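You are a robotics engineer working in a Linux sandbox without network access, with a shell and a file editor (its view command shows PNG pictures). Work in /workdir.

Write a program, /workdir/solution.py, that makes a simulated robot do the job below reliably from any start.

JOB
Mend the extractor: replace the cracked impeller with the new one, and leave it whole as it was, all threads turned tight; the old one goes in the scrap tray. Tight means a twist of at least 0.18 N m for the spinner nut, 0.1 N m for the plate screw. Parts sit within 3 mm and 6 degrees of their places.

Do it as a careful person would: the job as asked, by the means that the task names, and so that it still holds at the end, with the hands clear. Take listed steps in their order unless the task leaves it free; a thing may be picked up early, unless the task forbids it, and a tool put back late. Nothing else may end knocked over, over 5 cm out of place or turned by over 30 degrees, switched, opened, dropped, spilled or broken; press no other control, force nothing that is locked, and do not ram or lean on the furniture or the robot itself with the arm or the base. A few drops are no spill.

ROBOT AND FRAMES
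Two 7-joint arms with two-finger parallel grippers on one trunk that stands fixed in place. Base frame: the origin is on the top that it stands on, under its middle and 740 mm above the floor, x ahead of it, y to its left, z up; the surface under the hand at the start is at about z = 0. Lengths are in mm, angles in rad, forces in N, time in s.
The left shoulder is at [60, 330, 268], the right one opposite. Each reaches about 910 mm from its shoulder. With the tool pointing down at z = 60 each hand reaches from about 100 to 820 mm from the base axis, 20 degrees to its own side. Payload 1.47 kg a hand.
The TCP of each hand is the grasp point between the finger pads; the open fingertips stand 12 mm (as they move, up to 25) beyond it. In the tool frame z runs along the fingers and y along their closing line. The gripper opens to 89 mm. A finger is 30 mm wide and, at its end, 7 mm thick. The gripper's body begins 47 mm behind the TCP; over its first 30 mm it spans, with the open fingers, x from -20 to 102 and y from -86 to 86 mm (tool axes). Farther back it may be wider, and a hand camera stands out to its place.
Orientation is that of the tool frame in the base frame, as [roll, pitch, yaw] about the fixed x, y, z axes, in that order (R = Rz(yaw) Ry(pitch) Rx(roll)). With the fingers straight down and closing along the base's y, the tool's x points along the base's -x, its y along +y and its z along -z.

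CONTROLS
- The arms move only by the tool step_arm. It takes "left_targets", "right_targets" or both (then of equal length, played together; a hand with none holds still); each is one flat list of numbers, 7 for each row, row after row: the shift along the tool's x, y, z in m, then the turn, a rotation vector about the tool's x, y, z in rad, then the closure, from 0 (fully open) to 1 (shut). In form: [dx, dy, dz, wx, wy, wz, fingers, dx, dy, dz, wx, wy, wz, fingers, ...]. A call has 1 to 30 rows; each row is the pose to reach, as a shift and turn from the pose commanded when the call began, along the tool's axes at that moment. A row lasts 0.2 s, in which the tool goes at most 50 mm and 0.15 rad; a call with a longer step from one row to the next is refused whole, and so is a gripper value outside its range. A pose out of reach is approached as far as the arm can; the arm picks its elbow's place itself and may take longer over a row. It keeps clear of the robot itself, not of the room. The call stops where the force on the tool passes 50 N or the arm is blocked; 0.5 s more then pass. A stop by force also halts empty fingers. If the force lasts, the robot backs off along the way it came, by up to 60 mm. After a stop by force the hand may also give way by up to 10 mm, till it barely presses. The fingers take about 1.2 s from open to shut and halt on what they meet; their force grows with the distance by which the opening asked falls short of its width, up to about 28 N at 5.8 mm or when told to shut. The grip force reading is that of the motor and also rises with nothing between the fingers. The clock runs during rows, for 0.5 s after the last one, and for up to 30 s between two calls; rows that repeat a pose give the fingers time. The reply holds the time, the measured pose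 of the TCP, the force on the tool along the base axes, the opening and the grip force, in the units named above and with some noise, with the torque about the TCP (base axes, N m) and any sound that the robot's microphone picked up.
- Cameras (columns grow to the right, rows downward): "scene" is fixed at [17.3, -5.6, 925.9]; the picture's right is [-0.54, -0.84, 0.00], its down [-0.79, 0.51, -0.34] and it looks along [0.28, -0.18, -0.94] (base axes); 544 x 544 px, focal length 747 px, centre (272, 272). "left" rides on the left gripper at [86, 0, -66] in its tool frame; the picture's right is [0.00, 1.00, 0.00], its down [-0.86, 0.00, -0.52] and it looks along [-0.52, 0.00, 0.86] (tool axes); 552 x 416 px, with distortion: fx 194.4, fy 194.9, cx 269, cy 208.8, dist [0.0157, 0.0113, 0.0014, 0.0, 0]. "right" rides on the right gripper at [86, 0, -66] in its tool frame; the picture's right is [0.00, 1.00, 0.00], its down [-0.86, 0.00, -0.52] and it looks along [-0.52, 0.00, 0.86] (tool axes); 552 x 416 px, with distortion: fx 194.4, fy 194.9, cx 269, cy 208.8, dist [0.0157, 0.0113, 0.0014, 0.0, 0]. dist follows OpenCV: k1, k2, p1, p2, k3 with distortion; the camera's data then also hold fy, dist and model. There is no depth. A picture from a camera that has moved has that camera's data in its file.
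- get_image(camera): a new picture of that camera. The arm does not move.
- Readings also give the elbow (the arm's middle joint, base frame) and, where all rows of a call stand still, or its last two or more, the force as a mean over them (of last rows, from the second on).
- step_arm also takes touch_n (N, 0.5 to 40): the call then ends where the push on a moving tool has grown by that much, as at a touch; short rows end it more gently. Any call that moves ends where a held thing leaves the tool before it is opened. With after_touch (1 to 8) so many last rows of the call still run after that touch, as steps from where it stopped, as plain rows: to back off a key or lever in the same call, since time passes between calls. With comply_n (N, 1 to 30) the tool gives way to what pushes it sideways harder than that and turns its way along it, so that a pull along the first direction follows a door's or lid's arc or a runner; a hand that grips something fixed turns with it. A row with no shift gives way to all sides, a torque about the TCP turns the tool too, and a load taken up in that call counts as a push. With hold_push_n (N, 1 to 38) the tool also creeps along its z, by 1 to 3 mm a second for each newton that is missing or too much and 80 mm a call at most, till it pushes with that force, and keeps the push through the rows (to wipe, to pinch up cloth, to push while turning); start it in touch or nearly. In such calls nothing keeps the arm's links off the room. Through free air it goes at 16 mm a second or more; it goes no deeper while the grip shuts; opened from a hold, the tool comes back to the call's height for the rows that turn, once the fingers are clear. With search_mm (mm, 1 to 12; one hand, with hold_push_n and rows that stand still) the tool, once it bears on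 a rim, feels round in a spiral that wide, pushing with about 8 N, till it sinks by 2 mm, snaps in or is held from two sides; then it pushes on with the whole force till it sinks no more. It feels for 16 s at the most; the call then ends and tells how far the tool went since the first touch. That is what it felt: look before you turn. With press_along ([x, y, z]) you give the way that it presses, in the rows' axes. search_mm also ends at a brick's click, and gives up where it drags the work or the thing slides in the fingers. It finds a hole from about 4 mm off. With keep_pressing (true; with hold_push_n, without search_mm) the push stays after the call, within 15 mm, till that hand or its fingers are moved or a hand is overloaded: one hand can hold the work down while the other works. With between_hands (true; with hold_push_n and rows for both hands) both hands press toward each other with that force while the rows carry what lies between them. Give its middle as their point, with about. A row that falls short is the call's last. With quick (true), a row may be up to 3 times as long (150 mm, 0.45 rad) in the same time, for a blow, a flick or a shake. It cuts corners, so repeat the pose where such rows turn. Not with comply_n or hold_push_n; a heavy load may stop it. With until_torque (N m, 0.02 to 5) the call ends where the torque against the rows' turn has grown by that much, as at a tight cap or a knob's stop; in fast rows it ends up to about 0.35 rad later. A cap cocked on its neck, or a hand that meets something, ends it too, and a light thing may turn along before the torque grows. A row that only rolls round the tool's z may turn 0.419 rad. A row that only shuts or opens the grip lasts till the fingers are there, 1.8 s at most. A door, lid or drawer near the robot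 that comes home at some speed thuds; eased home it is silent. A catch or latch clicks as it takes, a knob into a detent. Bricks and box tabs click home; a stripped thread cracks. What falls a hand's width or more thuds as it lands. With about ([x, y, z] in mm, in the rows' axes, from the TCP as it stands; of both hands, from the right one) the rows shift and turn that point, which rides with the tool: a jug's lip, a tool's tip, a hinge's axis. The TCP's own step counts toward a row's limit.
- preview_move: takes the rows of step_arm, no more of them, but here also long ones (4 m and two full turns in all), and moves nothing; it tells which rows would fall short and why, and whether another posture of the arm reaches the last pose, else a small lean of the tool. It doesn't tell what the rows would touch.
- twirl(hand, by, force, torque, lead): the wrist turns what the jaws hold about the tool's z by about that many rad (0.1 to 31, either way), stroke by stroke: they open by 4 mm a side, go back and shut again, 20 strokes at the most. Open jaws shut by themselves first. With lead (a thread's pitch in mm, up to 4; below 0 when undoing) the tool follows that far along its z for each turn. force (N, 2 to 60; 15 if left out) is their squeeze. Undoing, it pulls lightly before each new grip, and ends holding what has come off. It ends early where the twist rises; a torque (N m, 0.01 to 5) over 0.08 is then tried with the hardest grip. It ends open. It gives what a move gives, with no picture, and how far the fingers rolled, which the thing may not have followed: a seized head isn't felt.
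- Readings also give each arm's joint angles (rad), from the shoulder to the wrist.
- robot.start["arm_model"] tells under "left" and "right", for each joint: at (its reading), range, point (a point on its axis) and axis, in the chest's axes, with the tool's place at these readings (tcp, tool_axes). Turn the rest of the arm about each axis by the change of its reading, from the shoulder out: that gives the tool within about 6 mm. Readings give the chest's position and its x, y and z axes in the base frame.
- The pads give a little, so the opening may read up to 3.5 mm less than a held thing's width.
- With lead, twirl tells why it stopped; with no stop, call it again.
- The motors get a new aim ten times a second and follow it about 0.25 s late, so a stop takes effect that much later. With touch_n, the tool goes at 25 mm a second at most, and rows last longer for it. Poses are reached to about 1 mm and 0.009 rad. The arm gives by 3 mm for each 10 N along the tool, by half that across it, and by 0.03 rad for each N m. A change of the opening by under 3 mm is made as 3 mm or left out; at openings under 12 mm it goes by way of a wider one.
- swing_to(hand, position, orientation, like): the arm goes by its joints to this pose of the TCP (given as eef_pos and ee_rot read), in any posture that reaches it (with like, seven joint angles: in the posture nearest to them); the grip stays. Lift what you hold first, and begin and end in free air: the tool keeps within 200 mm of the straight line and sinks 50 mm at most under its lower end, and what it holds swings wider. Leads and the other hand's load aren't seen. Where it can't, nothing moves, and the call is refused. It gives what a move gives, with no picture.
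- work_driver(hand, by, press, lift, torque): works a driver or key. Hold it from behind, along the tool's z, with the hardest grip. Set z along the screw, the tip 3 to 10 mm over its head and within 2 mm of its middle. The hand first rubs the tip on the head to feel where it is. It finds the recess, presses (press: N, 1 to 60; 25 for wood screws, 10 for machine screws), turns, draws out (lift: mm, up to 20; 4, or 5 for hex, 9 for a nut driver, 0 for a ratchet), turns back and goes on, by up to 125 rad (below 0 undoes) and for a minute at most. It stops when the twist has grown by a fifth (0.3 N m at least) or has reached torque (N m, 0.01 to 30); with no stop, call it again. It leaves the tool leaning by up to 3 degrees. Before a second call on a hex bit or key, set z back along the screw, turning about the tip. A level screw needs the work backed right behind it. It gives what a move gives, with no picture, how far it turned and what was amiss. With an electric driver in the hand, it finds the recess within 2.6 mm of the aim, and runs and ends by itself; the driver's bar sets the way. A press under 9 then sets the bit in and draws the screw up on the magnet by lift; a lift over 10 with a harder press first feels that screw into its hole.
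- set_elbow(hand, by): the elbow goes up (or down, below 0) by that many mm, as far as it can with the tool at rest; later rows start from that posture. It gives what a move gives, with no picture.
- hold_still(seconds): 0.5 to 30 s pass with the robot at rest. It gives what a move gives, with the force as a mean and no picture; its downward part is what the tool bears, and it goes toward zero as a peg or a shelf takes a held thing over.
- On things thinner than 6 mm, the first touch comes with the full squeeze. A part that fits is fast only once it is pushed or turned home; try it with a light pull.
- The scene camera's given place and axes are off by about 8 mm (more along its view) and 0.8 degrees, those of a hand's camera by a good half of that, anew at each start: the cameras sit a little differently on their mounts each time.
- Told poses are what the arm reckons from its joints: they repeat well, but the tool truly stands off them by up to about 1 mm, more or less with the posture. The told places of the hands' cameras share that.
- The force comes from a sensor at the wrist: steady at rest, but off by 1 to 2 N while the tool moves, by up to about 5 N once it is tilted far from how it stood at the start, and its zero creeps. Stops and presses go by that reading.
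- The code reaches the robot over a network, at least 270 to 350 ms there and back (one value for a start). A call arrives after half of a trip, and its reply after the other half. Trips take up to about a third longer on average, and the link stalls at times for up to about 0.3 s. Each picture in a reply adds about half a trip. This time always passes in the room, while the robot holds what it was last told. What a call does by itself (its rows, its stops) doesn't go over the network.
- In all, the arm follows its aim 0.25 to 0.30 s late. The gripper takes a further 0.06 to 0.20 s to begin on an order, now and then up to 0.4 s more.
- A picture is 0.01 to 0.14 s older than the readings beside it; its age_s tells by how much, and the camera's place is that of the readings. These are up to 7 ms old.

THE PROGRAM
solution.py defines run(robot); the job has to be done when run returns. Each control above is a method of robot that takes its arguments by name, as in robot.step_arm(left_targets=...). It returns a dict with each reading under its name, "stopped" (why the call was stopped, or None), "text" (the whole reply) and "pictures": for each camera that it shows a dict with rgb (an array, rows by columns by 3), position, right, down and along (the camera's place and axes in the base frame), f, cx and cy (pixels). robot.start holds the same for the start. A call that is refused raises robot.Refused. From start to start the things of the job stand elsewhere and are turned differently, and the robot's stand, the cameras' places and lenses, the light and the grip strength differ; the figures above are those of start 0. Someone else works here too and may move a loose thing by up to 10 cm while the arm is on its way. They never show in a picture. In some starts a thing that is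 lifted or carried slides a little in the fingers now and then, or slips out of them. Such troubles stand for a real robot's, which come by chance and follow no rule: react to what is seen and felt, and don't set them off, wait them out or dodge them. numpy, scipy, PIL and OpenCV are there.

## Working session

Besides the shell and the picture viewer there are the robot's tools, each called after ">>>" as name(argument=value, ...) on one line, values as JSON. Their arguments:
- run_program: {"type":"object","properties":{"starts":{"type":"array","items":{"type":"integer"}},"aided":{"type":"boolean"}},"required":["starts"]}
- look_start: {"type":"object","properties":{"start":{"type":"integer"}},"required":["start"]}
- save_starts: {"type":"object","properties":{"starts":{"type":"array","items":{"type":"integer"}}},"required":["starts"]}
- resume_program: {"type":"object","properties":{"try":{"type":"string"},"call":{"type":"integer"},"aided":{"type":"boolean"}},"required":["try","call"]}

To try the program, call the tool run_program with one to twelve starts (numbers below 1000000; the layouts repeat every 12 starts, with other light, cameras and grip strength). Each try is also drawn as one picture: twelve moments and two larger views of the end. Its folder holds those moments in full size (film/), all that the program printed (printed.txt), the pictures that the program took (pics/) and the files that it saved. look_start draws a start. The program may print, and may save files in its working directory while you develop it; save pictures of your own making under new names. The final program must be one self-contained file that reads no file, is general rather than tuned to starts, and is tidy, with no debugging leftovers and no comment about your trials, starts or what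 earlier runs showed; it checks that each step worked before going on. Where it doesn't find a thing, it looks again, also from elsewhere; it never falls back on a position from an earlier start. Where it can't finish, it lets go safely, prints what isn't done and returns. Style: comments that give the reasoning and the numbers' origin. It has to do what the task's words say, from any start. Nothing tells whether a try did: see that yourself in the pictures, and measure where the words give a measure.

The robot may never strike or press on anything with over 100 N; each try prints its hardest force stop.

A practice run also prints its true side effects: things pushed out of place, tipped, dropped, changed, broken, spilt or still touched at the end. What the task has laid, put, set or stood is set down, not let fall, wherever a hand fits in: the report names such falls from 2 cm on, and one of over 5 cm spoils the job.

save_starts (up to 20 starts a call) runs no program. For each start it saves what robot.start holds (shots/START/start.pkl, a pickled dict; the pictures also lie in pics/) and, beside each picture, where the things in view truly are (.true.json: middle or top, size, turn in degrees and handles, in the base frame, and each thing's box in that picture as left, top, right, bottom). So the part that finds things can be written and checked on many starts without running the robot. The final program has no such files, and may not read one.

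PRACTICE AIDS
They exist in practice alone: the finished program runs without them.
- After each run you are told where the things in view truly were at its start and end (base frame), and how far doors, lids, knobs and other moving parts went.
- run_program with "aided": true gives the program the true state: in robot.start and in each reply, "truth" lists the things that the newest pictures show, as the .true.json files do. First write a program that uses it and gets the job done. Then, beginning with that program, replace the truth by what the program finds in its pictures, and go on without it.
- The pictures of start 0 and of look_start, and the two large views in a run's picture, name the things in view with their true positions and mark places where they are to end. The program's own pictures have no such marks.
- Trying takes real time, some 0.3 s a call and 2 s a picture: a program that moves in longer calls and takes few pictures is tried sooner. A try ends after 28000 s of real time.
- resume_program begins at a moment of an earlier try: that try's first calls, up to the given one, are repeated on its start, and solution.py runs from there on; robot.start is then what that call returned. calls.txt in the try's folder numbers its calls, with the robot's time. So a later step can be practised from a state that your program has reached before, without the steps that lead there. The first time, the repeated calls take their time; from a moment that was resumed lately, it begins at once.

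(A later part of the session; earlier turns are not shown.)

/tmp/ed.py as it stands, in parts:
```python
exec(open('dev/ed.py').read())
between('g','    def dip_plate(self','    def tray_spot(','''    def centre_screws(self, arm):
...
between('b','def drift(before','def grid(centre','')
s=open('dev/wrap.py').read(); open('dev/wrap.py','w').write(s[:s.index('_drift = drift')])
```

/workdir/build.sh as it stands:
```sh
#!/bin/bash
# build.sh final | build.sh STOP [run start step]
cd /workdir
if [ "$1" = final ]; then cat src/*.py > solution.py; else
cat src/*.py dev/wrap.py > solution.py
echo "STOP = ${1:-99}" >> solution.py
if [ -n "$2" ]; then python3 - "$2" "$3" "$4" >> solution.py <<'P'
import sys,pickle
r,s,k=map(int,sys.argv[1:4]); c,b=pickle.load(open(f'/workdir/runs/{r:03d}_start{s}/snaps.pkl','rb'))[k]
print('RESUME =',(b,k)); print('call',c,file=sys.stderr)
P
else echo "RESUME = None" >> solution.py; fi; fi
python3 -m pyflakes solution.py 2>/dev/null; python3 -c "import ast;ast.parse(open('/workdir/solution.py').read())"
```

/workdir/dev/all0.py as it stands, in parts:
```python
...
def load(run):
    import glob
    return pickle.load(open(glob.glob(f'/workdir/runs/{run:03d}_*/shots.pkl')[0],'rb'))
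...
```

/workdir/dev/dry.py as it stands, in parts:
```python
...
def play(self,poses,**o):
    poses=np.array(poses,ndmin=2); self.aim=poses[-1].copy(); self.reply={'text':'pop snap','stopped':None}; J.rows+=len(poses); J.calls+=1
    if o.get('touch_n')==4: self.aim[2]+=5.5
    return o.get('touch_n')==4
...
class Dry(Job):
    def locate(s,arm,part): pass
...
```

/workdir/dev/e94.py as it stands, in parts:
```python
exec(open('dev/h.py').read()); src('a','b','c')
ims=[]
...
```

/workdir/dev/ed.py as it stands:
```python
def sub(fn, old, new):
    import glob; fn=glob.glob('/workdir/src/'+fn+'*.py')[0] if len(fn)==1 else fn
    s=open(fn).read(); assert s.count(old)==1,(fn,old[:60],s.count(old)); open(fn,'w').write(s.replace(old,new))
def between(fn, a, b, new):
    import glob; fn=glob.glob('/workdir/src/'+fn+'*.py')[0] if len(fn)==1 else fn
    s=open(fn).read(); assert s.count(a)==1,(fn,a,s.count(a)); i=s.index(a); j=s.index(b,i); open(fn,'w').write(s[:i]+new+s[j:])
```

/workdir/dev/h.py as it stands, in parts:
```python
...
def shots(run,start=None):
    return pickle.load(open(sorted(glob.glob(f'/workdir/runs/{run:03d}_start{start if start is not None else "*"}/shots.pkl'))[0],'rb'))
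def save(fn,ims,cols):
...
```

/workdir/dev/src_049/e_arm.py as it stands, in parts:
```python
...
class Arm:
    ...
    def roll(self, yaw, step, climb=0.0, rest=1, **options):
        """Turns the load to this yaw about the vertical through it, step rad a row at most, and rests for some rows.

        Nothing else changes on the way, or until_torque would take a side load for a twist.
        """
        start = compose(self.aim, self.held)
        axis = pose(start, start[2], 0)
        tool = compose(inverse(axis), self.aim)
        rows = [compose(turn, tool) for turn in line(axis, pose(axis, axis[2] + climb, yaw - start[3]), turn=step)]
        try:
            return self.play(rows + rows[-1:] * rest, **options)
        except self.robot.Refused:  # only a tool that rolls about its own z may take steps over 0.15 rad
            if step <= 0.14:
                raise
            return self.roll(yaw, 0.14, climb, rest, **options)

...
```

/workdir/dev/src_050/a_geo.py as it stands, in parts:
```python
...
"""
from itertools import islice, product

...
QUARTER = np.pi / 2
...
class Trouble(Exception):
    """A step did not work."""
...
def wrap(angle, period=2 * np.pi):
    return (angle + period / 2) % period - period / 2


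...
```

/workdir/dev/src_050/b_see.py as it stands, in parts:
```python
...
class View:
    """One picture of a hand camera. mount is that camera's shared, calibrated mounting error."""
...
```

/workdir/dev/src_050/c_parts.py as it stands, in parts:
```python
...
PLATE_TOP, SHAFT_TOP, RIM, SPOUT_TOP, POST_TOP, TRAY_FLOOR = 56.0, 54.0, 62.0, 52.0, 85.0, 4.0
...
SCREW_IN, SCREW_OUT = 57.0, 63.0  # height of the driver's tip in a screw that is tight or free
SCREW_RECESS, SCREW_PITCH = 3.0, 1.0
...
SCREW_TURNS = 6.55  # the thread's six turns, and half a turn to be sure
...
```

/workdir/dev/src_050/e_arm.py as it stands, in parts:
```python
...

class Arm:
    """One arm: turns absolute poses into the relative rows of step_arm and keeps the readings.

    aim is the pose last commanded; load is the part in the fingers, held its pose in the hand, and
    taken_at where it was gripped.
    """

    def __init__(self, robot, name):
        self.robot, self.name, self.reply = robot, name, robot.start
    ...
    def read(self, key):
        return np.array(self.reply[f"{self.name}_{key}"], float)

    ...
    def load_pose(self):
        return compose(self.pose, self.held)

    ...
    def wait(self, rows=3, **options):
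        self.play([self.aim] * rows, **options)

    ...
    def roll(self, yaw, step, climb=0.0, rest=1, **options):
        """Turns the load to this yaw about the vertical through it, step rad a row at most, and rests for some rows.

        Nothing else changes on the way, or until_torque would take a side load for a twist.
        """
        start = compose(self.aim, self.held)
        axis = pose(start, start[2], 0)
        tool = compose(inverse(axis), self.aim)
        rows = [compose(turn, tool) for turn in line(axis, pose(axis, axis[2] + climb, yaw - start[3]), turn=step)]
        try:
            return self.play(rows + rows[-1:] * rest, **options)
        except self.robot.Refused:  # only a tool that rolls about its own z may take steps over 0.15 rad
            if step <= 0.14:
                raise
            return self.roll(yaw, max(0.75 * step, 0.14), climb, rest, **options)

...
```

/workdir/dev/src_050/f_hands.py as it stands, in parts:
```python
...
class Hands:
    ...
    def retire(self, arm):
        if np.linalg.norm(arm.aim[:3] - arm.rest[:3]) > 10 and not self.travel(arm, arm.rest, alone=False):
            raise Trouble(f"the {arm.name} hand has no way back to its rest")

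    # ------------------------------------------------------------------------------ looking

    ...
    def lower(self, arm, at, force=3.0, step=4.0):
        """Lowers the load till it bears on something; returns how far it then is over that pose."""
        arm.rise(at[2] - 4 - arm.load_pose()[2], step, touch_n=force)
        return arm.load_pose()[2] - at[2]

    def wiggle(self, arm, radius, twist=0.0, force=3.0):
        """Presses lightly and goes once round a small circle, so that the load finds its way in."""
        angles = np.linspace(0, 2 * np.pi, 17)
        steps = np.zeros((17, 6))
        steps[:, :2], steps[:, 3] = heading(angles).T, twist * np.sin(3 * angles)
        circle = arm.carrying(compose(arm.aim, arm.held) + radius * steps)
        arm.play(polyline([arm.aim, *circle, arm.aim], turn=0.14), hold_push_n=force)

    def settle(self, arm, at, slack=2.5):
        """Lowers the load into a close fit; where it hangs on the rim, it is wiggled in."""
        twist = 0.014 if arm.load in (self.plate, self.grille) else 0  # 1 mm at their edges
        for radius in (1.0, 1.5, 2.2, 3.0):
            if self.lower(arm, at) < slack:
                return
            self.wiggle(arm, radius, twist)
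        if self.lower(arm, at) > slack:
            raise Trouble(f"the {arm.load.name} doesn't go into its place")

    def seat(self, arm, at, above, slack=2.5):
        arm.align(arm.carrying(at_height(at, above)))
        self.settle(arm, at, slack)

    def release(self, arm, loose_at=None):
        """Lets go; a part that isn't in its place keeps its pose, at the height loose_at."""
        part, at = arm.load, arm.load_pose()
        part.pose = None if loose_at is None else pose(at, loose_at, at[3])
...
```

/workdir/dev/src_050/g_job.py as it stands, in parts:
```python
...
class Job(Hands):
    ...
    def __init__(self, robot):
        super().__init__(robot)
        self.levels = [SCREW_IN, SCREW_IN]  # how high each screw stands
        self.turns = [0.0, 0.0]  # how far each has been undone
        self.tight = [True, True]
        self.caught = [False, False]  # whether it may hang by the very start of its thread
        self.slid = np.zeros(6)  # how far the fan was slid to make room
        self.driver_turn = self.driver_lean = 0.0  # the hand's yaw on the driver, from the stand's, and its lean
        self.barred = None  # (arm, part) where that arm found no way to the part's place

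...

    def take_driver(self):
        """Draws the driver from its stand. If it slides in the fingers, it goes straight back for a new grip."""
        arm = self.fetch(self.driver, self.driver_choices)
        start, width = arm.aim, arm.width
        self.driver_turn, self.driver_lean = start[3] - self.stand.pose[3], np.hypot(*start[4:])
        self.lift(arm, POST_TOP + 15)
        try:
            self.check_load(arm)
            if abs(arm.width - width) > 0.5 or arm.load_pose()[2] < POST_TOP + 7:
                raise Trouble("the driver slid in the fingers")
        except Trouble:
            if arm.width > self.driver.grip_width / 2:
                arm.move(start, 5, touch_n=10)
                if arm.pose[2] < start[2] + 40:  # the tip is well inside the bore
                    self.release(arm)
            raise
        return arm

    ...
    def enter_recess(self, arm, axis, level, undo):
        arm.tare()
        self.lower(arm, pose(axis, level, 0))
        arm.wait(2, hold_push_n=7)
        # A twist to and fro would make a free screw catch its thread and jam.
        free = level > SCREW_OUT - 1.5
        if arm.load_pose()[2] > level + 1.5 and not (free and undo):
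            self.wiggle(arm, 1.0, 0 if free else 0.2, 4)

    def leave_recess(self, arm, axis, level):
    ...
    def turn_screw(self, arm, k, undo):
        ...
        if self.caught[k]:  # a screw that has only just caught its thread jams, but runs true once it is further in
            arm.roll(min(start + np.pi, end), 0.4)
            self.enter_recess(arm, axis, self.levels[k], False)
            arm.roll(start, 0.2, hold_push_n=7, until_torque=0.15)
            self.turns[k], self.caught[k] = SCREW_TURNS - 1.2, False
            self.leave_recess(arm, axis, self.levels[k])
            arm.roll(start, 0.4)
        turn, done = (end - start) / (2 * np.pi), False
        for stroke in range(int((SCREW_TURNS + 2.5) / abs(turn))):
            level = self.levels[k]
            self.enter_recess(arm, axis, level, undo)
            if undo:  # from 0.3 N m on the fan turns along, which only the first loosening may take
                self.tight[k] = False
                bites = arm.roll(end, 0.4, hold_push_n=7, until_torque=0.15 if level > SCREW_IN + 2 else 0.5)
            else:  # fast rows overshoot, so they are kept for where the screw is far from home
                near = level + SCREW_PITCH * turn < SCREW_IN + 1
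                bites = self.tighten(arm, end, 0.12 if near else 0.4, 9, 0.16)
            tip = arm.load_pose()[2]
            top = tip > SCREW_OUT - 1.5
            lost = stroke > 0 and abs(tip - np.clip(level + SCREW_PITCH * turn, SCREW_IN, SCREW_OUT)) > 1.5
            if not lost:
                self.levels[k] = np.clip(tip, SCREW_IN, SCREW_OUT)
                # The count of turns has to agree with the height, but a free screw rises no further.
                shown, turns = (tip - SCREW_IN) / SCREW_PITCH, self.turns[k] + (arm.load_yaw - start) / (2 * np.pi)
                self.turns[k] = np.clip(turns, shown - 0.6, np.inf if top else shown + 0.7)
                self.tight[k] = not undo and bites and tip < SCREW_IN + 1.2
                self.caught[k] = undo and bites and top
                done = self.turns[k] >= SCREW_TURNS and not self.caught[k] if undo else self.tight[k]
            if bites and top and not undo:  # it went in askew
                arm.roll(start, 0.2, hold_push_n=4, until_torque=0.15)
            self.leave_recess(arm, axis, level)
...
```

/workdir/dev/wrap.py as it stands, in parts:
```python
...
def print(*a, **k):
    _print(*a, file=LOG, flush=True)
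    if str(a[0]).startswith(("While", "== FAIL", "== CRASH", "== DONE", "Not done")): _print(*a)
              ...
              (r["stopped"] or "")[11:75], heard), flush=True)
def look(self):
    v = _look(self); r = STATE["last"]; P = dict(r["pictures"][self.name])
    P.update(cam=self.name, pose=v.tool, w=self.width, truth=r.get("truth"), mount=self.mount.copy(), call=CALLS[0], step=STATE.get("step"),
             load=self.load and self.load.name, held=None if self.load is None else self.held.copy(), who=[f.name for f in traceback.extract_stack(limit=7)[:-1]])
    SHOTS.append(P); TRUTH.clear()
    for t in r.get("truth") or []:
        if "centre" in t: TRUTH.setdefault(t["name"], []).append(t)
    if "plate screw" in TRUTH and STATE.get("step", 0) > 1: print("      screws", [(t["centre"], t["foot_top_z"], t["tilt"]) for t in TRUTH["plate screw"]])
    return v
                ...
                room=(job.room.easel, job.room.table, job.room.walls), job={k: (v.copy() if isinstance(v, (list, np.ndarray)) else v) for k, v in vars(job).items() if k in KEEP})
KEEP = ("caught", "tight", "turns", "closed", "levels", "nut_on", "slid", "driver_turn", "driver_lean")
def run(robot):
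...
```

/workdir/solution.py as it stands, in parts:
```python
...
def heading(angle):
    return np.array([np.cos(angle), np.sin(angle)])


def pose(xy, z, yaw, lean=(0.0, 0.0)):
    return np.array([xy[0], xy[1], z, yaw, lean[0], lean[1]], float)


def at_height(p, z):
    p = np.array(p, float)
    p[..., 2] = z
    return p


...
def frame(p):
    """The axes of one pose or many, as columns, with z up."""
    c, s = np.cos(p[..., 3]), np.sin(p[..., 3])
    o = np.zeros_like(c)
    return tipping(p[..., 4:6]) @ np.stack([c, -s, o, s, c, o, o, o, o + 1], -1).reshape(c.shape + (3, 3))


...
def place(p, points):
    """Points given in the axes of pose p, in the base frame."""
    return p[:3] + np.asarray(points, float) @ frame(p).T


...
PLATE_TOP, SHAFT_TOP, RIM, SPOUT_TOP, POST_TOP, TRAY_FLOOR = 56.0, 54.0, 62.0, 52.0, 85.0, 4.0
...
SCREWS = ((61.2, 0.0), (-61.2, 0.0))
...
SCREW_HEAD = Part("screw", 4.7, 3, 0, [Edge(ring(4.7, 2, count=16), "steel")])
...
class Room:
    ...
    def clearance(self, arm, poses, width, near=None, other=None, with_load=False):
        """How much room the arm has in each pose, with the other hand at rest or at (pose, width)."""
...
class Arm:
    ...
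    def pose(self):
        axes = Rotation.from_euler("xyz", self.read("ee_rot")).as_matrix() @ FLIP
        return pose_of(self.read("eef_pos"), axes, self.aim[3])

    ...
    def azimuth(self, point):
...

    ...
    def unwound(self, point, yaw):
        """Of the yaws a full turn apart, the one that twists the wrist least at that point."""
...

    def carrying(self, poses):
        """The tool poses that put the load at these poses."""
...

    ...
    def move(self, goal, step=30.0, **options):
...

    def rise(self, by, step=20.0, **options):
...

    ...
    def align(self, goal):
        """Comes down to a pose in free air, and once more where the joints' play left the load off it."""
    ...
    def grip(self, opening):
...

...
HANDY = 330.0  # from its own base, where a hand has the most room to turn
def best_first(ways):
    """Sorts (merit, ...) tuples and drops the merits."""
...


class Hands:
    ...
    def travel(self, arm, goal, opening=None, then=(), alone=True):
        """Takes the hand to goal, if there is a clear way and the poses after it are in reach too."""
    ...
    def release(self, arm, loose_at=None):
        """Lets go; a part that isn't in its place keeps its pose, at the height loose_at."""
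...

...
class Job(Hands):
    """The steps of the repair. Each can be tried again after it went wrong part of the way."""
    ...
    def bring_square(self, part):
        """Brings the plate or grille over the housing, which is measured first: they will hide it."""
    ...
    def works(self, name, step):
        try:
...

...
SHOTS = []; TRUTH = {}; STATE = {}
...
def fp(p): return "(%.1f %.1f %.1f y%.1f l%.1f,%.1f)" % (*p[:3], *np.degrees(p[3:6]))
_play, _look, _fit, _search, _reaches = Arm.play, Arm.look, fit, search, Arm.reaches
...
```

View /workdir/v1.png

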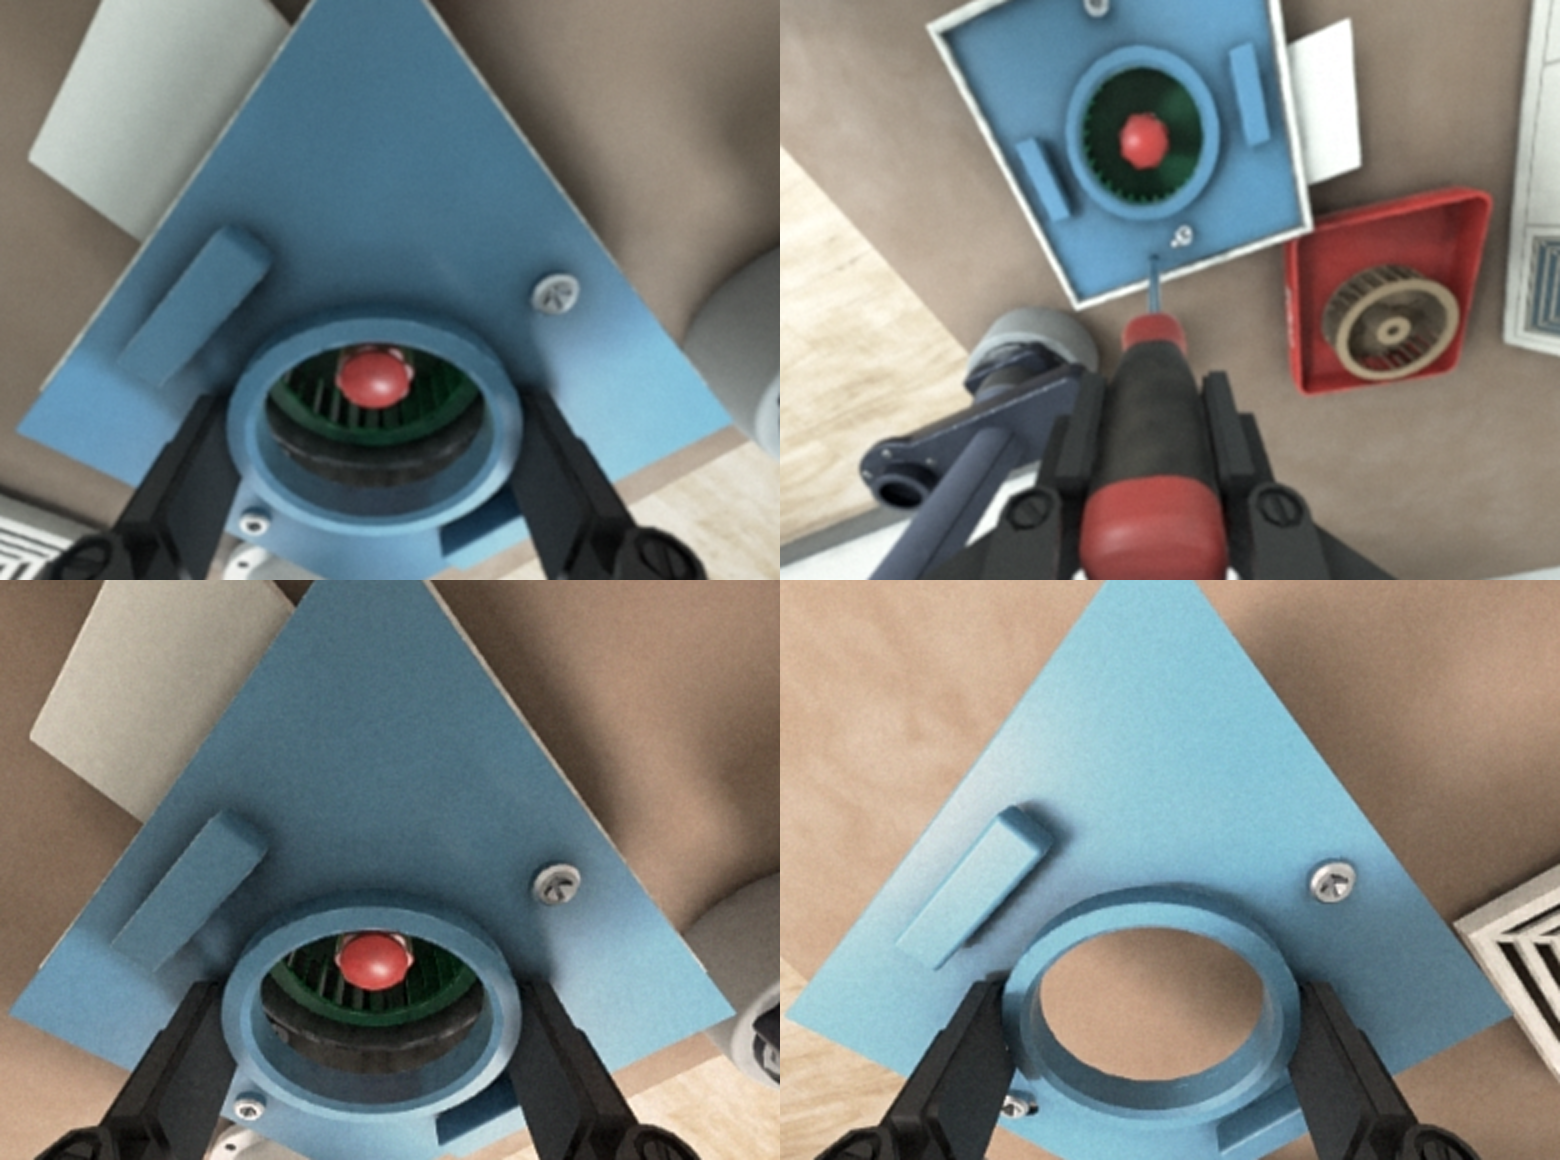

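```bash
cd /workdir; cat > dev/e95.py <<'E'
exec(open('dev/h.py').read()); import re
for f in sorted(glob.glob('runs/04[6-9]_*/shots.pkl')+glob.glob('runs/050_*/shots.pkl')):
    S=pickle.load(open(f,'rb')); log=open(f.replace('shots.pkl','log.txt')).read().split('\n'); o=[]
    W={int(m[1]):float(m[2]) for l in log for m in [re.match(r'  #(\d+) .* w([\d.]+) ',l)] if m}
    for i,P in enumerate(S[:-1]):
        if P['load']=='driver' and 'take_driver' in P['who'] and S[i+1]['load']=='driver':
            d=(S[i+1]['held']-P['held'])[:3]; c=P['call']
            o.append('(%.0f %.0f %.0f dw%.1f)'%(*d,W.get(c-1,0)-W.get(c-3,0)))
    print(f[5:17],' '.join(o))
E
python3 dev/e95.py
```

```text
046_start132 (-0 -1 -2 dw0.0)
046_start133 (-1 -0 -2 dw0.0) (-1 -0 -2 dw0.0) (-1 -0 -2 dw0.0) (-1 -0 -0 dw0.0) (-1 -0 -1 dw0.0) (-2 -0 -1 dw0.0)
046_start134 (0 -1 -2 dw0.0) (-1 0 -2 dw0.0)
046_start135 (-1 0 -3 dw0.0)
046_start136 (0 1 -1 dw0.0)
046_start137 (-0 0 -1 dw0.0)
046_start138 (-0 -0 -1 dw0.0) (0 -0 -0 dw0.0)
046_start139 (1 -0 -1 dw0.0) (2 -0 -2 dw0.0)
046_start140 (0 0 -1 dw0.0) (-1 0 -1 dw0.0)
046_start141 (2 -0 -2 dw0.0)
046_start142 (-2 0 -3 dw0.0)
046_start143 (-1 0 -2 dw0.0) (-0 0 -2 dw0.0)
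047_start144 (-0 -0 -1 dw0.0)
047_start145 (-1 0 -2 dw0.0)
047_start146 (-2 0 -2 dw0.0)
047_start147 (-3 -0 -2 dw0.0)
047_start148 (-0 0 -1 dw0.0)
047_start149 (2 -0 -1 dw0.0)
047_start150 (-1 0 -2 dw0.0)
047_start151 (2 1 -2 dw0.0)
047_start152 (1 0 -1 dw0.0)
047_start153 (2 -0 -0 dw0.0)
047_start154 (-2 0 -3 dw0.0)
047_start155 (-0 0 -1 dw0.0)
048_start156 
048_start157 (-1 -0 -2 dw0.0) (-1 0 -1 dw0.0)
048_start158 (-0 0 -1 dw0.0) (-1 -0 -2 dw0.0)
048_start159 (-2 0 -2 dw0.0) (-2 0 -1 dw0.0) (-1 -0 -2 dw0.0) (-2 -0 -3 dw0.0) (-1 -0 -2 dw0.0) (0 -0 -2 dw0.0) (-1 -0 -2 dw0.0)
048_start160 (1 -0 -2 dw-0.3) (3 -0 -2 dw0.0)
048_start161 (0 -1 -1 dw0.0) (-1 -0 -0 dw0.0) (-1 -0 -0 dw0.0) (-1 -0 1 dw0.0) (-1 -0 -0 dw0.0) (-1 -1 1 dw0.0) (-1 -0 1 dw0.0)
048_start162 (1 0 -2 dw0.0) (-2 -0 -2 dw0.0) (-2 -0 -1 dw0.0) (0 -0 -3 dw0.0) (-0 0 -2 dw0.0) (-1 -0 -2 dw0.0) (-1 0 -2 dw0.0)
048_start163 (0 -0 -3 dw0.0) (0 -0 -1 dw0.0)
048_start164 (-1 0 -1 dw0.0) (-1 -0 -1 dw0.0)
048_start165 (2 -0 -1 dw0.0) (-1 -1 -2 dw0.0) (-2 -1 -1 dw0.0) (-0 -0 -1 dw0.0) (-1 -0 0 dw0.0) (-1 -1 -1 dw0.0) (0 -1 0 dw0.0)
048_start166 (-1 0 -1 dw0.0) (0 -0 -1 dw0.0)
048_start167 (-0 -0 -2 dw0.0) (-1 0 -1 dw0.0)
049_start168 (-0 0 -0 dw0.0)
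049_start169 (-1 1 -3 dw0.0)
049_start170 (-2 0 -2 dw0.0)
049_start171 (-0 -0 -2 dw0.0)
049_start172 (1 0 -2 dw-0.4)
049_start173 (2 -0 -0 dw0.0)
049_start174 (-1 -0 -2 dw0.0)
049_start175 (1 0 -1 dw0.0)
049_start176 (-1 0 0 dw0.0)
049_start177 (1 -1 -1 dw0.0)
049_start178 (-1 -0 -2 dw0.0)
049_start179 (-2 0 -1 dw0.0)
050_start180 (-0 -0 -1 dw0.0)
050_start181 
050_start182 (-1 -1 -2 dw0.0)
050_start183 (-3 0 2 dw0.0)
050_start184 (9 1 -2 dw0.4)
050_start185 (1 -0 -1 dw0.0) (-0 -0 -0 dw0.0)
050_start186 (-2 -0 -2 dw0.0)
050_start187 (1 1 -1 dw0.0) (2 1 -3 dw0.0) (2 1 -2 dw0.0) (2 0 -2 dw0.0) (1 1 -3 dw0.0) (2 1 -2 dw0.0) (4 1 -0 dw0.0)
050_start188 (-1 -0 1 dw0.0) (-1 -0 0 dw0.0)
050_start189 (1 -0 -1 dw0.0)
050_start190 (-3 -0 -2 dw0.0)
050_start191 (-2 -0 -2 dw0.0) (-0 0 -2 dw0.0)
```

```bash
cd /workdir; cat > dev/p1.py <<'E'
exec(open('dev/ed.py').read())
sub('e',"return self.roll(yaw, max(0.75 * step, 0.14), climb, rest, **options)","return self.roll(yaw, 0.14, climb, rest, **options)")
sub('e',"""    def look(self):
        return View(""","""    def unflip(self):
        \"\"\"Where the shoulder has turned over on a far move, which costs much of its reach, swings it back.\"\"\"
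        if abs(self.read("joint angles")[2]) > QUARTER:
            with suppress(self.robot.Refused):
                self.reply = self.robot.swing_to(hand=self.name, position=self.read("eef_pos").tolist(),
                                                 orientation=self.read("ee_rot").tolist(), like=REST_JOINTS)
                self.aim = self.pose

    def look(self):
        return View(""")
sub('e',"""class Arm:""","""REST_JOINTS = [0.0, -0.6, 0.0, 1.87, 0.0, 1.87, -0.45]  # of either arm at its rest, elbow up


class Arm:""")
sub('a',"from itertools import","from contextlib import suppress\nfrom itertools import")
sub('f',"""            raise Trouble(f"the {arm.name} hand has no way back to its rest")
""","""            raise Trouble(f"the {arm.name} hand has no way back to its rest")
        arm.unflip()
""")
between('f',"    def settle(self, arm, at, slack=2.5):","    def seat(",'''    def settle(self, arm, at, slack=2.5):
        """Lowers the load into a close fit; where it hangs on the rim, it is wiggled in.

        At first it is only pressed: a screw that finds its boss gives a pull, which ends a move like a touch.
        """
        twist = 0.014 if arm.load in (self.plate, self.grille) else 0  # 1 mm at their edges
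        for radius in (0, 1.0, 1.5, 2.2, 3.0):
            if self.lower(arm, at) < slack:
                return
            if radius:
                self.wiggle(arm, radius, twist)
            else:
                arm.wait(5, hold_push_n=3)
        if self.lower(arm, at) > slack:
            raise Trouble(f"the {arm.load.name} doesn't go into its place")

''')
sub('g',"""        start, width = arm.aim, arm.width
""","""        start, width, held = arm.aim, arm.width, arm.held
""")
sub('g',"""            if abs(arm.width - width) > 0.5 or arm.load_pose()[2] < POST_TOP + 7:
""","""            # In a sound grip the tip is within 4 mm of where it should be.
            if abs(arm.width - width) > 0.5 or np.linalg.norm((arm.held - held)[:3]) > 6:
""")
sub('g',"""        self.turns = [0.0, 0.0]  # how far each has been undone
""","""        self.doubts = [0.0, 0.0]  # how far off that may be, after strokes that ended amiss
        self.turns = [0.0, 0.0]  # how far each has been undone
""")
sub('g',"""        # A twist to and fro would make a free screw catch its thread and jam.
        free = level > SCREW_OUT - 1.5
        if arm.load_pose()[2] > level + 1.5 and not (free and undo):
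            self.wiggle(arm, 1.0, 0 if free else 0.2, 4)
""","""        # A twist to and fro would make a free screw catch its thread and jam.
        free = level > SCREW_OUT - 1.5
        if arm.load_pose()[2] > level + 1.5 and not (free and undo):
            self.wiggle(arm, 1.0, 0 if free or undo else 0.2, 4)
""")
sub('g',"""        for stroke in range(int((SCREW_TURNS + 2.5) / abs(turn))):""","""        for _ in range(int((SCREW_TURNS + 2.5) / abs(turn))):""")
sub('g',"""            lost = stroke > 0 and abs(tip - np.clip(level + SCREW_PITCH * turn, SCREW_IN, SCREW_OUT)) > 1.5
            if not lost:
                self.levels[k] = np.clip(tip, SCREW_IN, SCREW_OUT)
""","""            expected = np.clip(level + SCREW_PITCH * turn, SCREW_IN, SCREW_OUT)
            lost = abs(tip - expected) > 1.5 + self.doubts[k]
            if lost:  # the screw may or may not have turned along
                self.levels[k], self.doubts[k] = (level + expected) / 2, self.doubts[k] + 0.4
            else:
                self.levels[k], self.doubts[k] = np.clip(tip, SCREW_IN, SCREW_OUT), 0.0
""")
sub('dev/wrap.py','KEEP = ("caught",','KEEP = ("doubts", "caught",')
E
python3 dev/p1.py; cat > dev/e96.py <<'E'
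# first-stroke tip heights against the level expected
import re,glob
for f in sorted(glob.glob('runs/04[6-9]_*/log.txt')+glob.glob('runs/050_*/log.txt')):
    o=[]; step=0; tip=None; first=False
    for l in open(f):
        if l.startswith('== STEP'): step=int(l.split()[2])
        m=re.match(r'  #(\d+) t\d+ (\w) (\w+) n\d+ (\S*) \(([-\d.]+) ([-\d.]+) ([-\d.]+) y',l)
        if not m: continue
        if m[3]=='gauge_driver' and m[4]=='h5': base=float(m[7]); first=True
        if first and m[3] in('turn_screw','bites') and 'h' in m[4]: last=float(m[7])
        if first and m[3]=='leave_recess': o.append('%d:%.1f'%(step,last-base+56)); first=False
    print(f[5:17],' '.join(o))
E
python3 dev/e96.py
```

```text
046_start132 2:57.2 2:57.1
046_start133 2:57.4 2:60.3 2:57.6 2:62.2
046_start134 2:57.5 2:57.3 9:62.3 9:62.5
046_start135 2:57.1 2:57.5
046_start136 2:57.5 2:57.5
046_start137 2:57.6 2:57.4
046_start138 2:57.9 2:57.7 9:61.9 9:62.2
046_start139 2:57.3 2:57.7 9:62.3 9:61.8
046_start140 2:57.3 2:57.3 9:62.5 9:62.1
046_start141 2:57.7 2:58.0
046_start142 2:57.3 2:62.3 2:63.0 2:57.5 2:60.4
046_start143 2:56.9 2:59.7 2:62.8 2:57.8 2:59.9 2:61.8
047_start144 2:57.8 2:57.8
047_start145 2:57.1 2:61.6 2:63.0 2:57.5 2:60.6 2:62.9
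047_start146 2:57.6 2:57.3
047_start147 2:57.6 2:57.4
047_start148 2:57.6 2:57.3
047_start149 2:57.6 2:62.8 2:57.7 2:61.4 2:62.8
047_start150 2:57.8 2:57.7 2:62.9 2:62.7
047_start151 2:57.8 2:63.1 2:57.9 2:59.4 2:60.7
047_start152 2:57.2 2:57.2 2:62.4
047_start153 2:57.4 2:62.5 2:58.2 2:59.8 2:62.6
047_start154 2:57.2 2:57.4
047_start155 2:57.1 2:59.1 2:57.7 2:61.5
048_start156 
048_start157 2:57.2 2:61.8 2:57.2 9:62.3 9:62.4 9:61.0 9:56.9
048_start158 2:57.8 2:61.0 2:62.7 2:57.5 2:60.3 2:62.6 2:63.0 9:61.9 9:61.7
048_start159 2:57.1 2:58.0 2:59.6 2:62.3 2:63.1 2:57.0 2:59.8 2:62.7
048_start160 2:57.6 2:62.2 2:57.3 9:62.0 9:62.2
048_start161 2:57.4 2:57.7 9:56.0 9:55.3 9:55.0
048_start162 2:57.6 2:57.5 9:62.2
048_start163 2:58.0 2:58.1 9:61.6 9:61.8
048_start164 2:57.5 2:57.4 9:62.2 9:62.3
048_start165 2:57.1 2:57.0
048_start166 2:57.3 2:57.5 2:59.7 9:62.1 9:57.3 9:62.2
048_start167 2:57.3 2:60.4 2:61.9 2:63.2 2:63.3 2:58.0 9:62.6 9:61.9
049_start168 2:57.5 2:57.3
049_start169 2:57.4 2:57.3
049_start170 2:58.1 2:60.7 2:62.2 2:63.4 2:57.5 2:57.9 2:58.9 2:55.8 2:62.4
049_start171 2:57.4 2:58.5 2:62.3 2:57.1 2:59.6 2:56.5 2:61.7
049_start172 2:57.2 2:62.6 2:57.5 2:62.9
049_start173 2:57.3 2:57.6
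049_start174 2:57.3 2:57.5
049_start175 2:58.0 2:57.8
049_start176 2:57.5 2:62.9 2:57.9 2:59.2
049_start177 2:57.6 2:57.8
049_start178 2:57.2 2:63.0 2:57.5
049_start179 2:57.0 2:62.8 2:62.9 2:53.1 2:59.1
050_start180 2:54.5 2:58.9 2:57.9 2:62.7
050_start181 
050_start182 
050_start183 
050_start184 
050_start185 2:57.2 2:57.2 9:62.0 9:62.1
050_start186 2:57.7 2:63.2 2:57.7 2:59.6 2:61.3
050_start187 2:57.5 2:57.5 2:61.6
050_start188 2:57.6 2:57.9 9:62.0 9:61.6
050_start189 2:57.7 2:57.9 2:63.2
050_start190 
050_start191 2:57.5 2:57.7 2:59.0 9:62.4 9:57.3 9:61.4 9:56.7
```

```bash
cd /workdir; cat > dev/x_right.py <<'E'

RNG = np.random.default_rng(5)
def XT(job, arm, tag):
    v = arm.look(); tr = list(STATE["last"]["truth"])
    if sum(t["name"] == "plate screw" for t in tr) < 2: tr += arm.robot.get_image(camera="scene")["truth"]
    H = job.housing.pose
    sc = sorted({tuple(int(v) for v in ((np.r_[t["centre"]] - H[:3]) @ frame(H)).round()) + (t["foot_top_z"][0], t["tilt"]) for t in tr if t["name"] == "plate screw" and "centre" in t}, reverse=True)
    pl = [(t["foot_top_z"], t["tilt"]) for t in tr if t["name"] == "inlet plate" and "centre" in t][:1]
    fits = []
    for s in SCREWS:
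        at = pose(place(H, (*s, 0)), SCREW_OUT, 0); f, sh = _fit([v], SCREW_HEAD, at, np.array([3, 3, 0, 0, 0, 0]), 5)
        fits.append("%.1f/%.2f" % (np.linalg.norm((f - at)[:2]), sh))
    print("X [%d]  %-10s" % (len(SHOTS) - 1, tag), sc, pl, fits); return sc
def pinch_poses(job, k):
    ways = []
    spot = place(job.housing.pose, (*SCREWS[k], 0))
    for arm in job.arms:
        for turn in (0, np.pi):
            for q in (QUARTER, -QUARTER):
                yaw = arm.unwound(spot, job.housing.pose[3] + turn + q / 2) - q / 2
                tools = np.array([pose(spot, 86, yaw + t) for t in (0, q / 2, q)])
                room = job.room.clearance(arm, np.vstack([tools, tools + [0, 0, 60, 0, 0, 0]]), 34, job.housing.pose).min()
                if room > 5: ways.append((min(room, 30) - 4 * abs(yaw + q / 2 - arm.azimuth(spot)) - abs(arm.radius(spot) - HANDY) / 40 + 5 * (arm.aim[2] < 300), arm, tools[0], q))
    return best_first(ways)
def pinch(job, arm, k, yaw, opening, shift=(0, 0)):
    spot = place(job.housing.pose, (*SCREWS[k], 0))
    arm.opening = opening
    arm.align(pose(spot, 96, yaw))
    if arm.rise(-10, 2.5, touch_n=3):
        print("X      touched at", arm.pose[2] - 25); arm.move(at_height(arm.aim, arm.pose[2] + 1))
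    arm.grip(0); w = arm.width; low = arm.aim
    arm.play([low + [0, 0, 3, 0, 0, 0]] * 2); f = arm.read("ft_force")
    if np.any(shift):
        low = low + [*shift, 1, 0, 0, 0]; arm.play([at_height(low, arm.aim[2])] * 2)
    arm.move(low, 1.5)
    print("X      width %.1f lifted F" % w, f, "lowered F", arm.read("ft_force"), "width %.1f" % arm.width)
    arm.grip(22)
    arm.rise(10, 5)
def go(job, k):
    for arm, tool, q in pinch_poses(job, k):
        if job.travel(arm, at_height(tool, 140), 34, [tool]):
            job.locate(arm, job.housing); return arm, tool[3], q
    raise Trouble("no way")
def right(job, k):
    arm, yaw, q = go(job, k)
    XT(job, arm, "before %d" % k)
    for n in range(2):
        pinch(job, arm, k, yaw, 34); XT(job, arm, "tang")
        pinch(job, arm, k, yaw + q, 23); sc = XT(job, arm, "radial")
        if not bad(sc, k): break
    arm.rise(45, 15)
    return arm, yaw, sc
def bad(sc, k):
    s = [s for s in sc if (s[0] > 0) == (k == 0)]
    return not s or s[0][3] > 48 or s[0][4] > 3 or s[0][3] < 44
_centre = Job.centre_screws
def centre_(self, arm):
    _centre(self, arm); a = RNG.uniform(0, 6.28) + abs(arm.aim[0]) % 6.28
    arm.play([arm.aim + [*(2.1 * heading(a)), 0, 0, 0, 0]] * 3)
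Job.centre_screws = centre_
def xplate(job):
    arm, at = job.bring_square(job.plate)
    arm.align(arm.carrying(at_height(at, RIM + 2.5)))
    for r in (0, 1.0, 1.5):
        if job.lower(arm, at) < 2: break
        job.wiggle(arm, r, 0.014) if r else arm.wait(5, hold_push_n=3)
    arm.move(arm.pose); job.release(arm)
    sc = XT(job, arm, "seated")
    for k in (0, 1):
        if bad(sc, k): arm, _, sc = right(job, k)
    if bad(sc, 0) or bad(sc, 1): return
    for k in (0, 1):
        arm, yaw, q = go(job, k)
        pinch(job, arm, k, yaw, 34, 2.6 * heading(RNG.uniform(0, 6.28) + abs(arm.aim[0]) % 6.28)); arm.rise(45, 15)
        if bad(XT(job, arm, "upset"), k): right(job, k)
_steps = Job.steps
Job.steps = lambda self: _steps(self)[:4] + [("xseat", lambda: xplate(self))]
_attempt = Job.attempt
Job.attempt = lambda self, name, step: self.works(name, step) if name == "xseat" else _attempt(self, name, step)
_unflip = Arm.unflip
def unflip_(self):
    j = self.read("joint angles"); _unflip(self)
    if abs(j[2]) > QUARTER: print("X unflip", np.degrees(j), np.degrees(self.read("joint angles")), fp(self.aim), self.reply["text"][:200].replace("\n", " | "))
Arm.unflip = unflip_
E
./build.sh 99; python3 dev/dry.py 42 98 2>&1 | tail -3; cat dev/x_right.py >> solution.py; python3 -c "import ast;ast.parse(open('/workdir/solution.py').read())"; cat dev/dry.py | head -50
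```

```text
    pts=e.points
    
KeyError: 'left_joint angles'
# planning dry run: the robot is replaced by perfect instant motion
import sys; sys.path.insert(0,'/workdir/dev')
MAIN=__name__=='__main__'
import h; from h import *; src(*'abcdefg'); globals().update(vars(h))
LOG=[]
Job.dip_plate=lambda *a:True
def play(self,poses,**o):
    poses=np.array(poses,ndmin=2); self.aim=poses[-1].copy(); self.reply={'text':'pop snap','stopped':None}; J.rows+=len(poses); J.calls+=1
    if o.get('touch_n')==4: self.aim[2]+=5.5
    return o.get('touch_n')==4
Arm.play=play; Arm.pose=property(lambda s:s.aim.copy()); Arm.push=0.0
def width(s):
    if s.opening: return s.opening
    return s.load.grip_width if s.load else getattr(J,'want',0)
Arm.width=property(width); Arm.twist=0.0; Arm.tare=lambda s:None
Arm.reaches=lambda s,way: bool(arm_balls(s,polyline([s.aim,*way]),30)[2].min()>-3)
class Dry(Job):
    def locate(s,arm,part): pass
    def check_load(s,arm,exact=True): pass
    def gauge_driver(s,arm,mark,at,beside): return at
    def lower(s,arm,at,force=3,step=4): arm.aim[2]+=at[2]-arm.load_pose()[2]; return 0
    def fetch(s,part,ch):
        s.want=part.grip_width; arm=super().fetch(part,ch); l=np.hypot(*arm.aim[4:])
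        LOG.append('%s:%s%s'%(part.name[:3],arm.name[0],'(%.2f)'%l if l>0.02 else '')); return arm
    def park(s,arm,near=None):
        p=arm.load; super().park(arm,near); LOG.append('@%d,%d'%tuple(p.pose[:2]))
    def turn_screw(s,arm,k,undo):
        a,b=s.begin_strokes(arm,place(s.housing.pose,(*SCREWS[k],0)),(SCREW_IN,CARRY),undo); LOG.append('q%d'%round(abs(a-b)/QUARTER))
        arm.roll(b,0.4); s.turns[k]=7*undo; s.tight[k]=not undo; return True
    def nut_holds(s,arm): return s.nut.seat[2]<49.9 or s.step>7
    def tighten(s,arm,end,*a): arm.roll(end,0.4); return s.nut.seat[2]<42.5
    def slide_fan(s,way): LOG.append('slide%d,%d'%tuple(way[-1][:2])); super().slide_fan(way)
def dry(run,start,change=None):
    global J
    real=h.Job; h.Job=Dry; Arm.pose=P0; J=job=offjob(run,start,1); h.Job=real; Arm.pose=property(lambda s:s.aim.copy())
    job.rows=job.calls=0; LOG.clear(); t0=time.process_time()
    job.tight=[True,True]; job.turns=[0,0]; job.slid=np.zeros(6); job.nut_on=True
    if change and not change(job): return None
    ok=True
    for k,(name,step) in enumerate(job.steps()):
        if k==0: continue
        job.step=k+1
        if not job.attempt(name,step): ok=False; break
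        if k==6: job.new.seat[2]=12
    print(start,start%12,'ok' if ok else 'FAIL','cpu %.0f'%(time.process_time()-t0),' '.join(LOG),flush=True); return job
P0=property(lambda s: pose((300,0),300,0))
if MAIN:
    for s in map(int,sys.argv[2:]): dry(int(sys.argv[1]),s)
```

```bash
cd /workdir; sed -i 's/^Job.dip_plate=.*/Arm.unflip=lambda s:None/' dev/dry.py; python3 dev/dry.py 42 98 2>&1 | tail -3
```

```text
While undoing the plate screws: no hand can reach the driver.
98 2 ok cpu 7 gri:r @240,260 dri:r(0.30) q3 q3 pla:r @500,-380 nut:r @300,0 old:r new:r nut:r pla:r dri:r(0.30) q3 q3 gri:r
```

>>> run_program(starts=[160,186,189,188], aided=true)

```text
start 160: the program ran to its end; ended at 680 s after 338 calls; force stops 0; side effects: none; picture: runs/051_start160/film.png
truly, at the start (base frame, mm): fan housing middle [241.0, -50.0, 31.0], turned 51.0 degrees; new impeller middle [10.0, -165.0, 17.0], turned -151.0 degrees; inlet plate middle [255.0, -61.0, 59.0], turned 51.0 degrees; fan grille middle [255.0, -61.0, 73.0], turned 51.0 degrees; cracked impeller middle [255.0, -61.0, 29.0], turned 51.0 degrees; scrap tray top [126.0, 174.0, 4.0], turned 95.0 degrees; cross screwdriver middle [292.0, 350.0, 114.0], turned 117.0 degrees; screwdriver stand middle [299.0, 389.0, 43.0], turned 122.0 degrees; scrap tray middle [126.0, 174.0, 15.0], turned 95.0 degrees
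truly, at the end (base frame, mm): fan housing middle [239.0, 1.0, 31.0], turned 35.0 degrees; new impeller middle [10.0, -165.0, 17.0], turned -151.0 degrees; inlet plate middle [249.0, -12.0, 59.0], turned 35.0 degrees; spinner nut middle [249.0, -13.0, 52.0], turned 35.0 degrees; plate screw middle [201.0, -46.0, 65.0], turned 27.0 degrees; plate screw middle [299.0, 23.0, 57.0], turned 16.0 degrees; fan grille middle [347.0, 223.0, 16.0], turned 82.0 degrees; cracked impeller middle [249.0, -13.0, 29.0], turned 35.0 degrees; scrap tray middle [126.0, 174.0, 15.0], turned 95.0 degrees; fan leaflet middle [-168.0, 16.0, 133.0], turned 91.0 degrees; cross screwdriver middle [293.0, 349.0, 114.0], turned 127.0 degrees
== DONE

start 186: the program ran to its end; ended at 559 s after 283 calls; force stops 0; side effects: none; picture: runs/051_start186/film.png
truly, at the start (base frame, mm): fan housing middle [185.0, -31.0, 31.0], turned -36.0 degrees; inlet plate middle [175.0, -45.0, 59.0], turned -36.0 degrees; spinner nut middle [175.0, -45.0, 52.0], turned -36.0 degrees; fan grille middle [175.0, -45.0, 73.0], turned -36.0 degrees; cracked impeller middle [175.0, -45.0, 29.0], turned -36.0 degrees; scrap tray top [270.0, -271.0, 4.0], turned -83.0 degrees; fan leaflet middle [495.0, -136.0, 133.0], turned -89.0 degrees; cross screwdriver middle [198.0, -421.0, 114.0], turned -98.0 degrees; screwdriver stand middle [170.0, -449.0, 43.0], turned -93.0 degrees
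truly, at the end (base frame, mm): fan housing middle [185.0, -35.0, 31.0], turned -36.0 degrees; new impeller middle [210.0, 236.0, 17.0], turned -102.0 degrees; inlet plate middle [174.0, -49.0, 59.0], turned -36.0 degrees; spinner nut middle [174.0, -49.0, 52.0], turned -36.0 degrees; plate screw middle [125.0, -14.0, 57.0], turned -160.0 degrees; plate screw middle [223.0, -85.0, 57.0], turned -178.0 degrees; fan grille middle [360.0, 200.0, 16.0], turned -91.0 degrees; cracked impeller middle [174.0, -49.0, 29.0], turned -36.0 degrees; scrap tray top [270.0, -271.0, 4.0], turned -83.0 degrees; scrap tray middle [270.0, -271.0, 15.0], turned -83.0 degrees; fan leaflet middle [495.0, -136.0, 133.0], turned -89.0 degrees; cross screwdriver middle [199.0, -422.0, 114.0], turned -87.0 degrees; screwdriver stand middle [170.0, -449.0, 43.0], turned -93.0 degrees
== DONE

start 189: the program ran to its end; ended at 579 s after 287 calls; force stops 0; side effects: none; picture: runs/051_start189/film.png
truly, at the start (base frame, mm): fan housing middle [191.0, 111.0, 31.0], turned -97.0 degrees; new impeller middle [215.0, 406.0, 17.0], turned -167.0 degrees; inlet plate middle [174.0, 113.0, 59.0], turned -97.0 degrees; spinner nut middle [174.0, 113.0, 52.0], turned -97.0 degrees; plate screw middle [166.0, 53.0, 51.0], turned -97.0 degrees; fan grille middle [174.0, 113.0, 73.0], turned -97.0 degrees; cracked impeller middle [174.0, 113.0, 29.0], turned -97.0 degrees; fan leaflet middle [472.0, 102.0, 133.0], turned -99.0 degrees; cross screwdriver middle [133.0, -106.0, 114.0], turned -97.0 degrees; scrap tray middle [246.0, -119.0, 15.0], turned -89.0 degrees
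truly, at the end (base frame, mm): fan housing middle [191.0, 113.0, 31.0], turned -97.0 degrees; new impeller middle [215.0, 406.0, 17.0], turned -167.0 degrees; inlet plate middle [175.0, 115.0, 59.0], turned -97.0 degrees; spinner nut middle [174.0, 115.0, 52.0], turned -97.0 degrees; plate screw middle [182.0, 175.0, 57.0], turned 164.0 degrees; plate screw middle [167.0, 54.0, 57.0], turned 148.0 degrees; fan grille middle [379.0, 480.0, 16.0], turned 25.0 degrees; cracked impeller middle [174.0, 115.0, 29.0], turned -97.0 degrees; scrap tray top [246.0, -119.0, 4.0], turned -89.0 degrees; cross screwdriver middle [133.0, -105.0, 114.0], turned -78.0 degrees; fan leaflet middle [472.0, 102.0, 133.0], turned -99.0 degrees; screwdriver stand middle [105.0, -134.0, 43.0], turned -92.0 degrees; scrap tray middle [246.0, -119.0, 15.0], turned -89.0 degrees
== DONE

start 188: the program ran to its end; ended at 589 s after 288 calls; force stops 0; side effects: none; picture: runs/051_start188/film.png
truly, at the start (base frame, mm): fan housing middle [204.0, -123.0, 31.0], turned -44.0 degrees; new impeller middle [289.0, 82.0, 17.0], turned 147.0 degrees; inlet plate middle [192.0, -135.0, 59.0], turned -44.0 degrees; spinner nut middle [192.0, -135.0, 52.0], turned -44.0 degrees; fan grille middle [192.0, -135.0, 73.0], turned -44.0 degrees; cracked impeller middle [192.0, -135.0, 29.0], turned -44.0 degrees; scrap tray top [233.0, -438.0, 4.0], turned -102.0 degrees; fan leaflet middle [504.0, -171.0, 133.0], turned -93.0 degrees; scrap tray middle [233.0, -438.0, 15.0], turned -102.0 degrees; cross screwdriver middle [44.0, -508.0, 114.0], turned -84.0 degrees
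truly, at the end (base frame, mm): fan housing middle [206.0, -126.0, 31.0], turned -44.0 degrees; new impeller middle [289.0, 82.0, 17.0], turned 147.0 degrees; inlet plate middle [194.0, -138.0, 59.0], turned -44.0 degrees; spinner nut middle [194.0, -138.0, 52.0], turned -44.0 degrees; plate screw middle [150.0, -96.0, 57.0], turned -155.0 degrees; plate screw middle [237.0, -180.0, 57.0], turned 109.0 degrees; fan grille middle [141.0, 141.0, 16.0], turned -100.0 degrees; cracked impeller middle [194.0, -138.0, 29.0], turned -44.0 degrees; scrap tray top [233.0, -438.0, 4.0], turned -102.0 degrees; fan leaflet middle [504.0, -171.0, 133.0], turned -93.0 degrees; scrap tray middle [233.0, -438.0, 15.0], turned -102.0 degrees
== DONE
```

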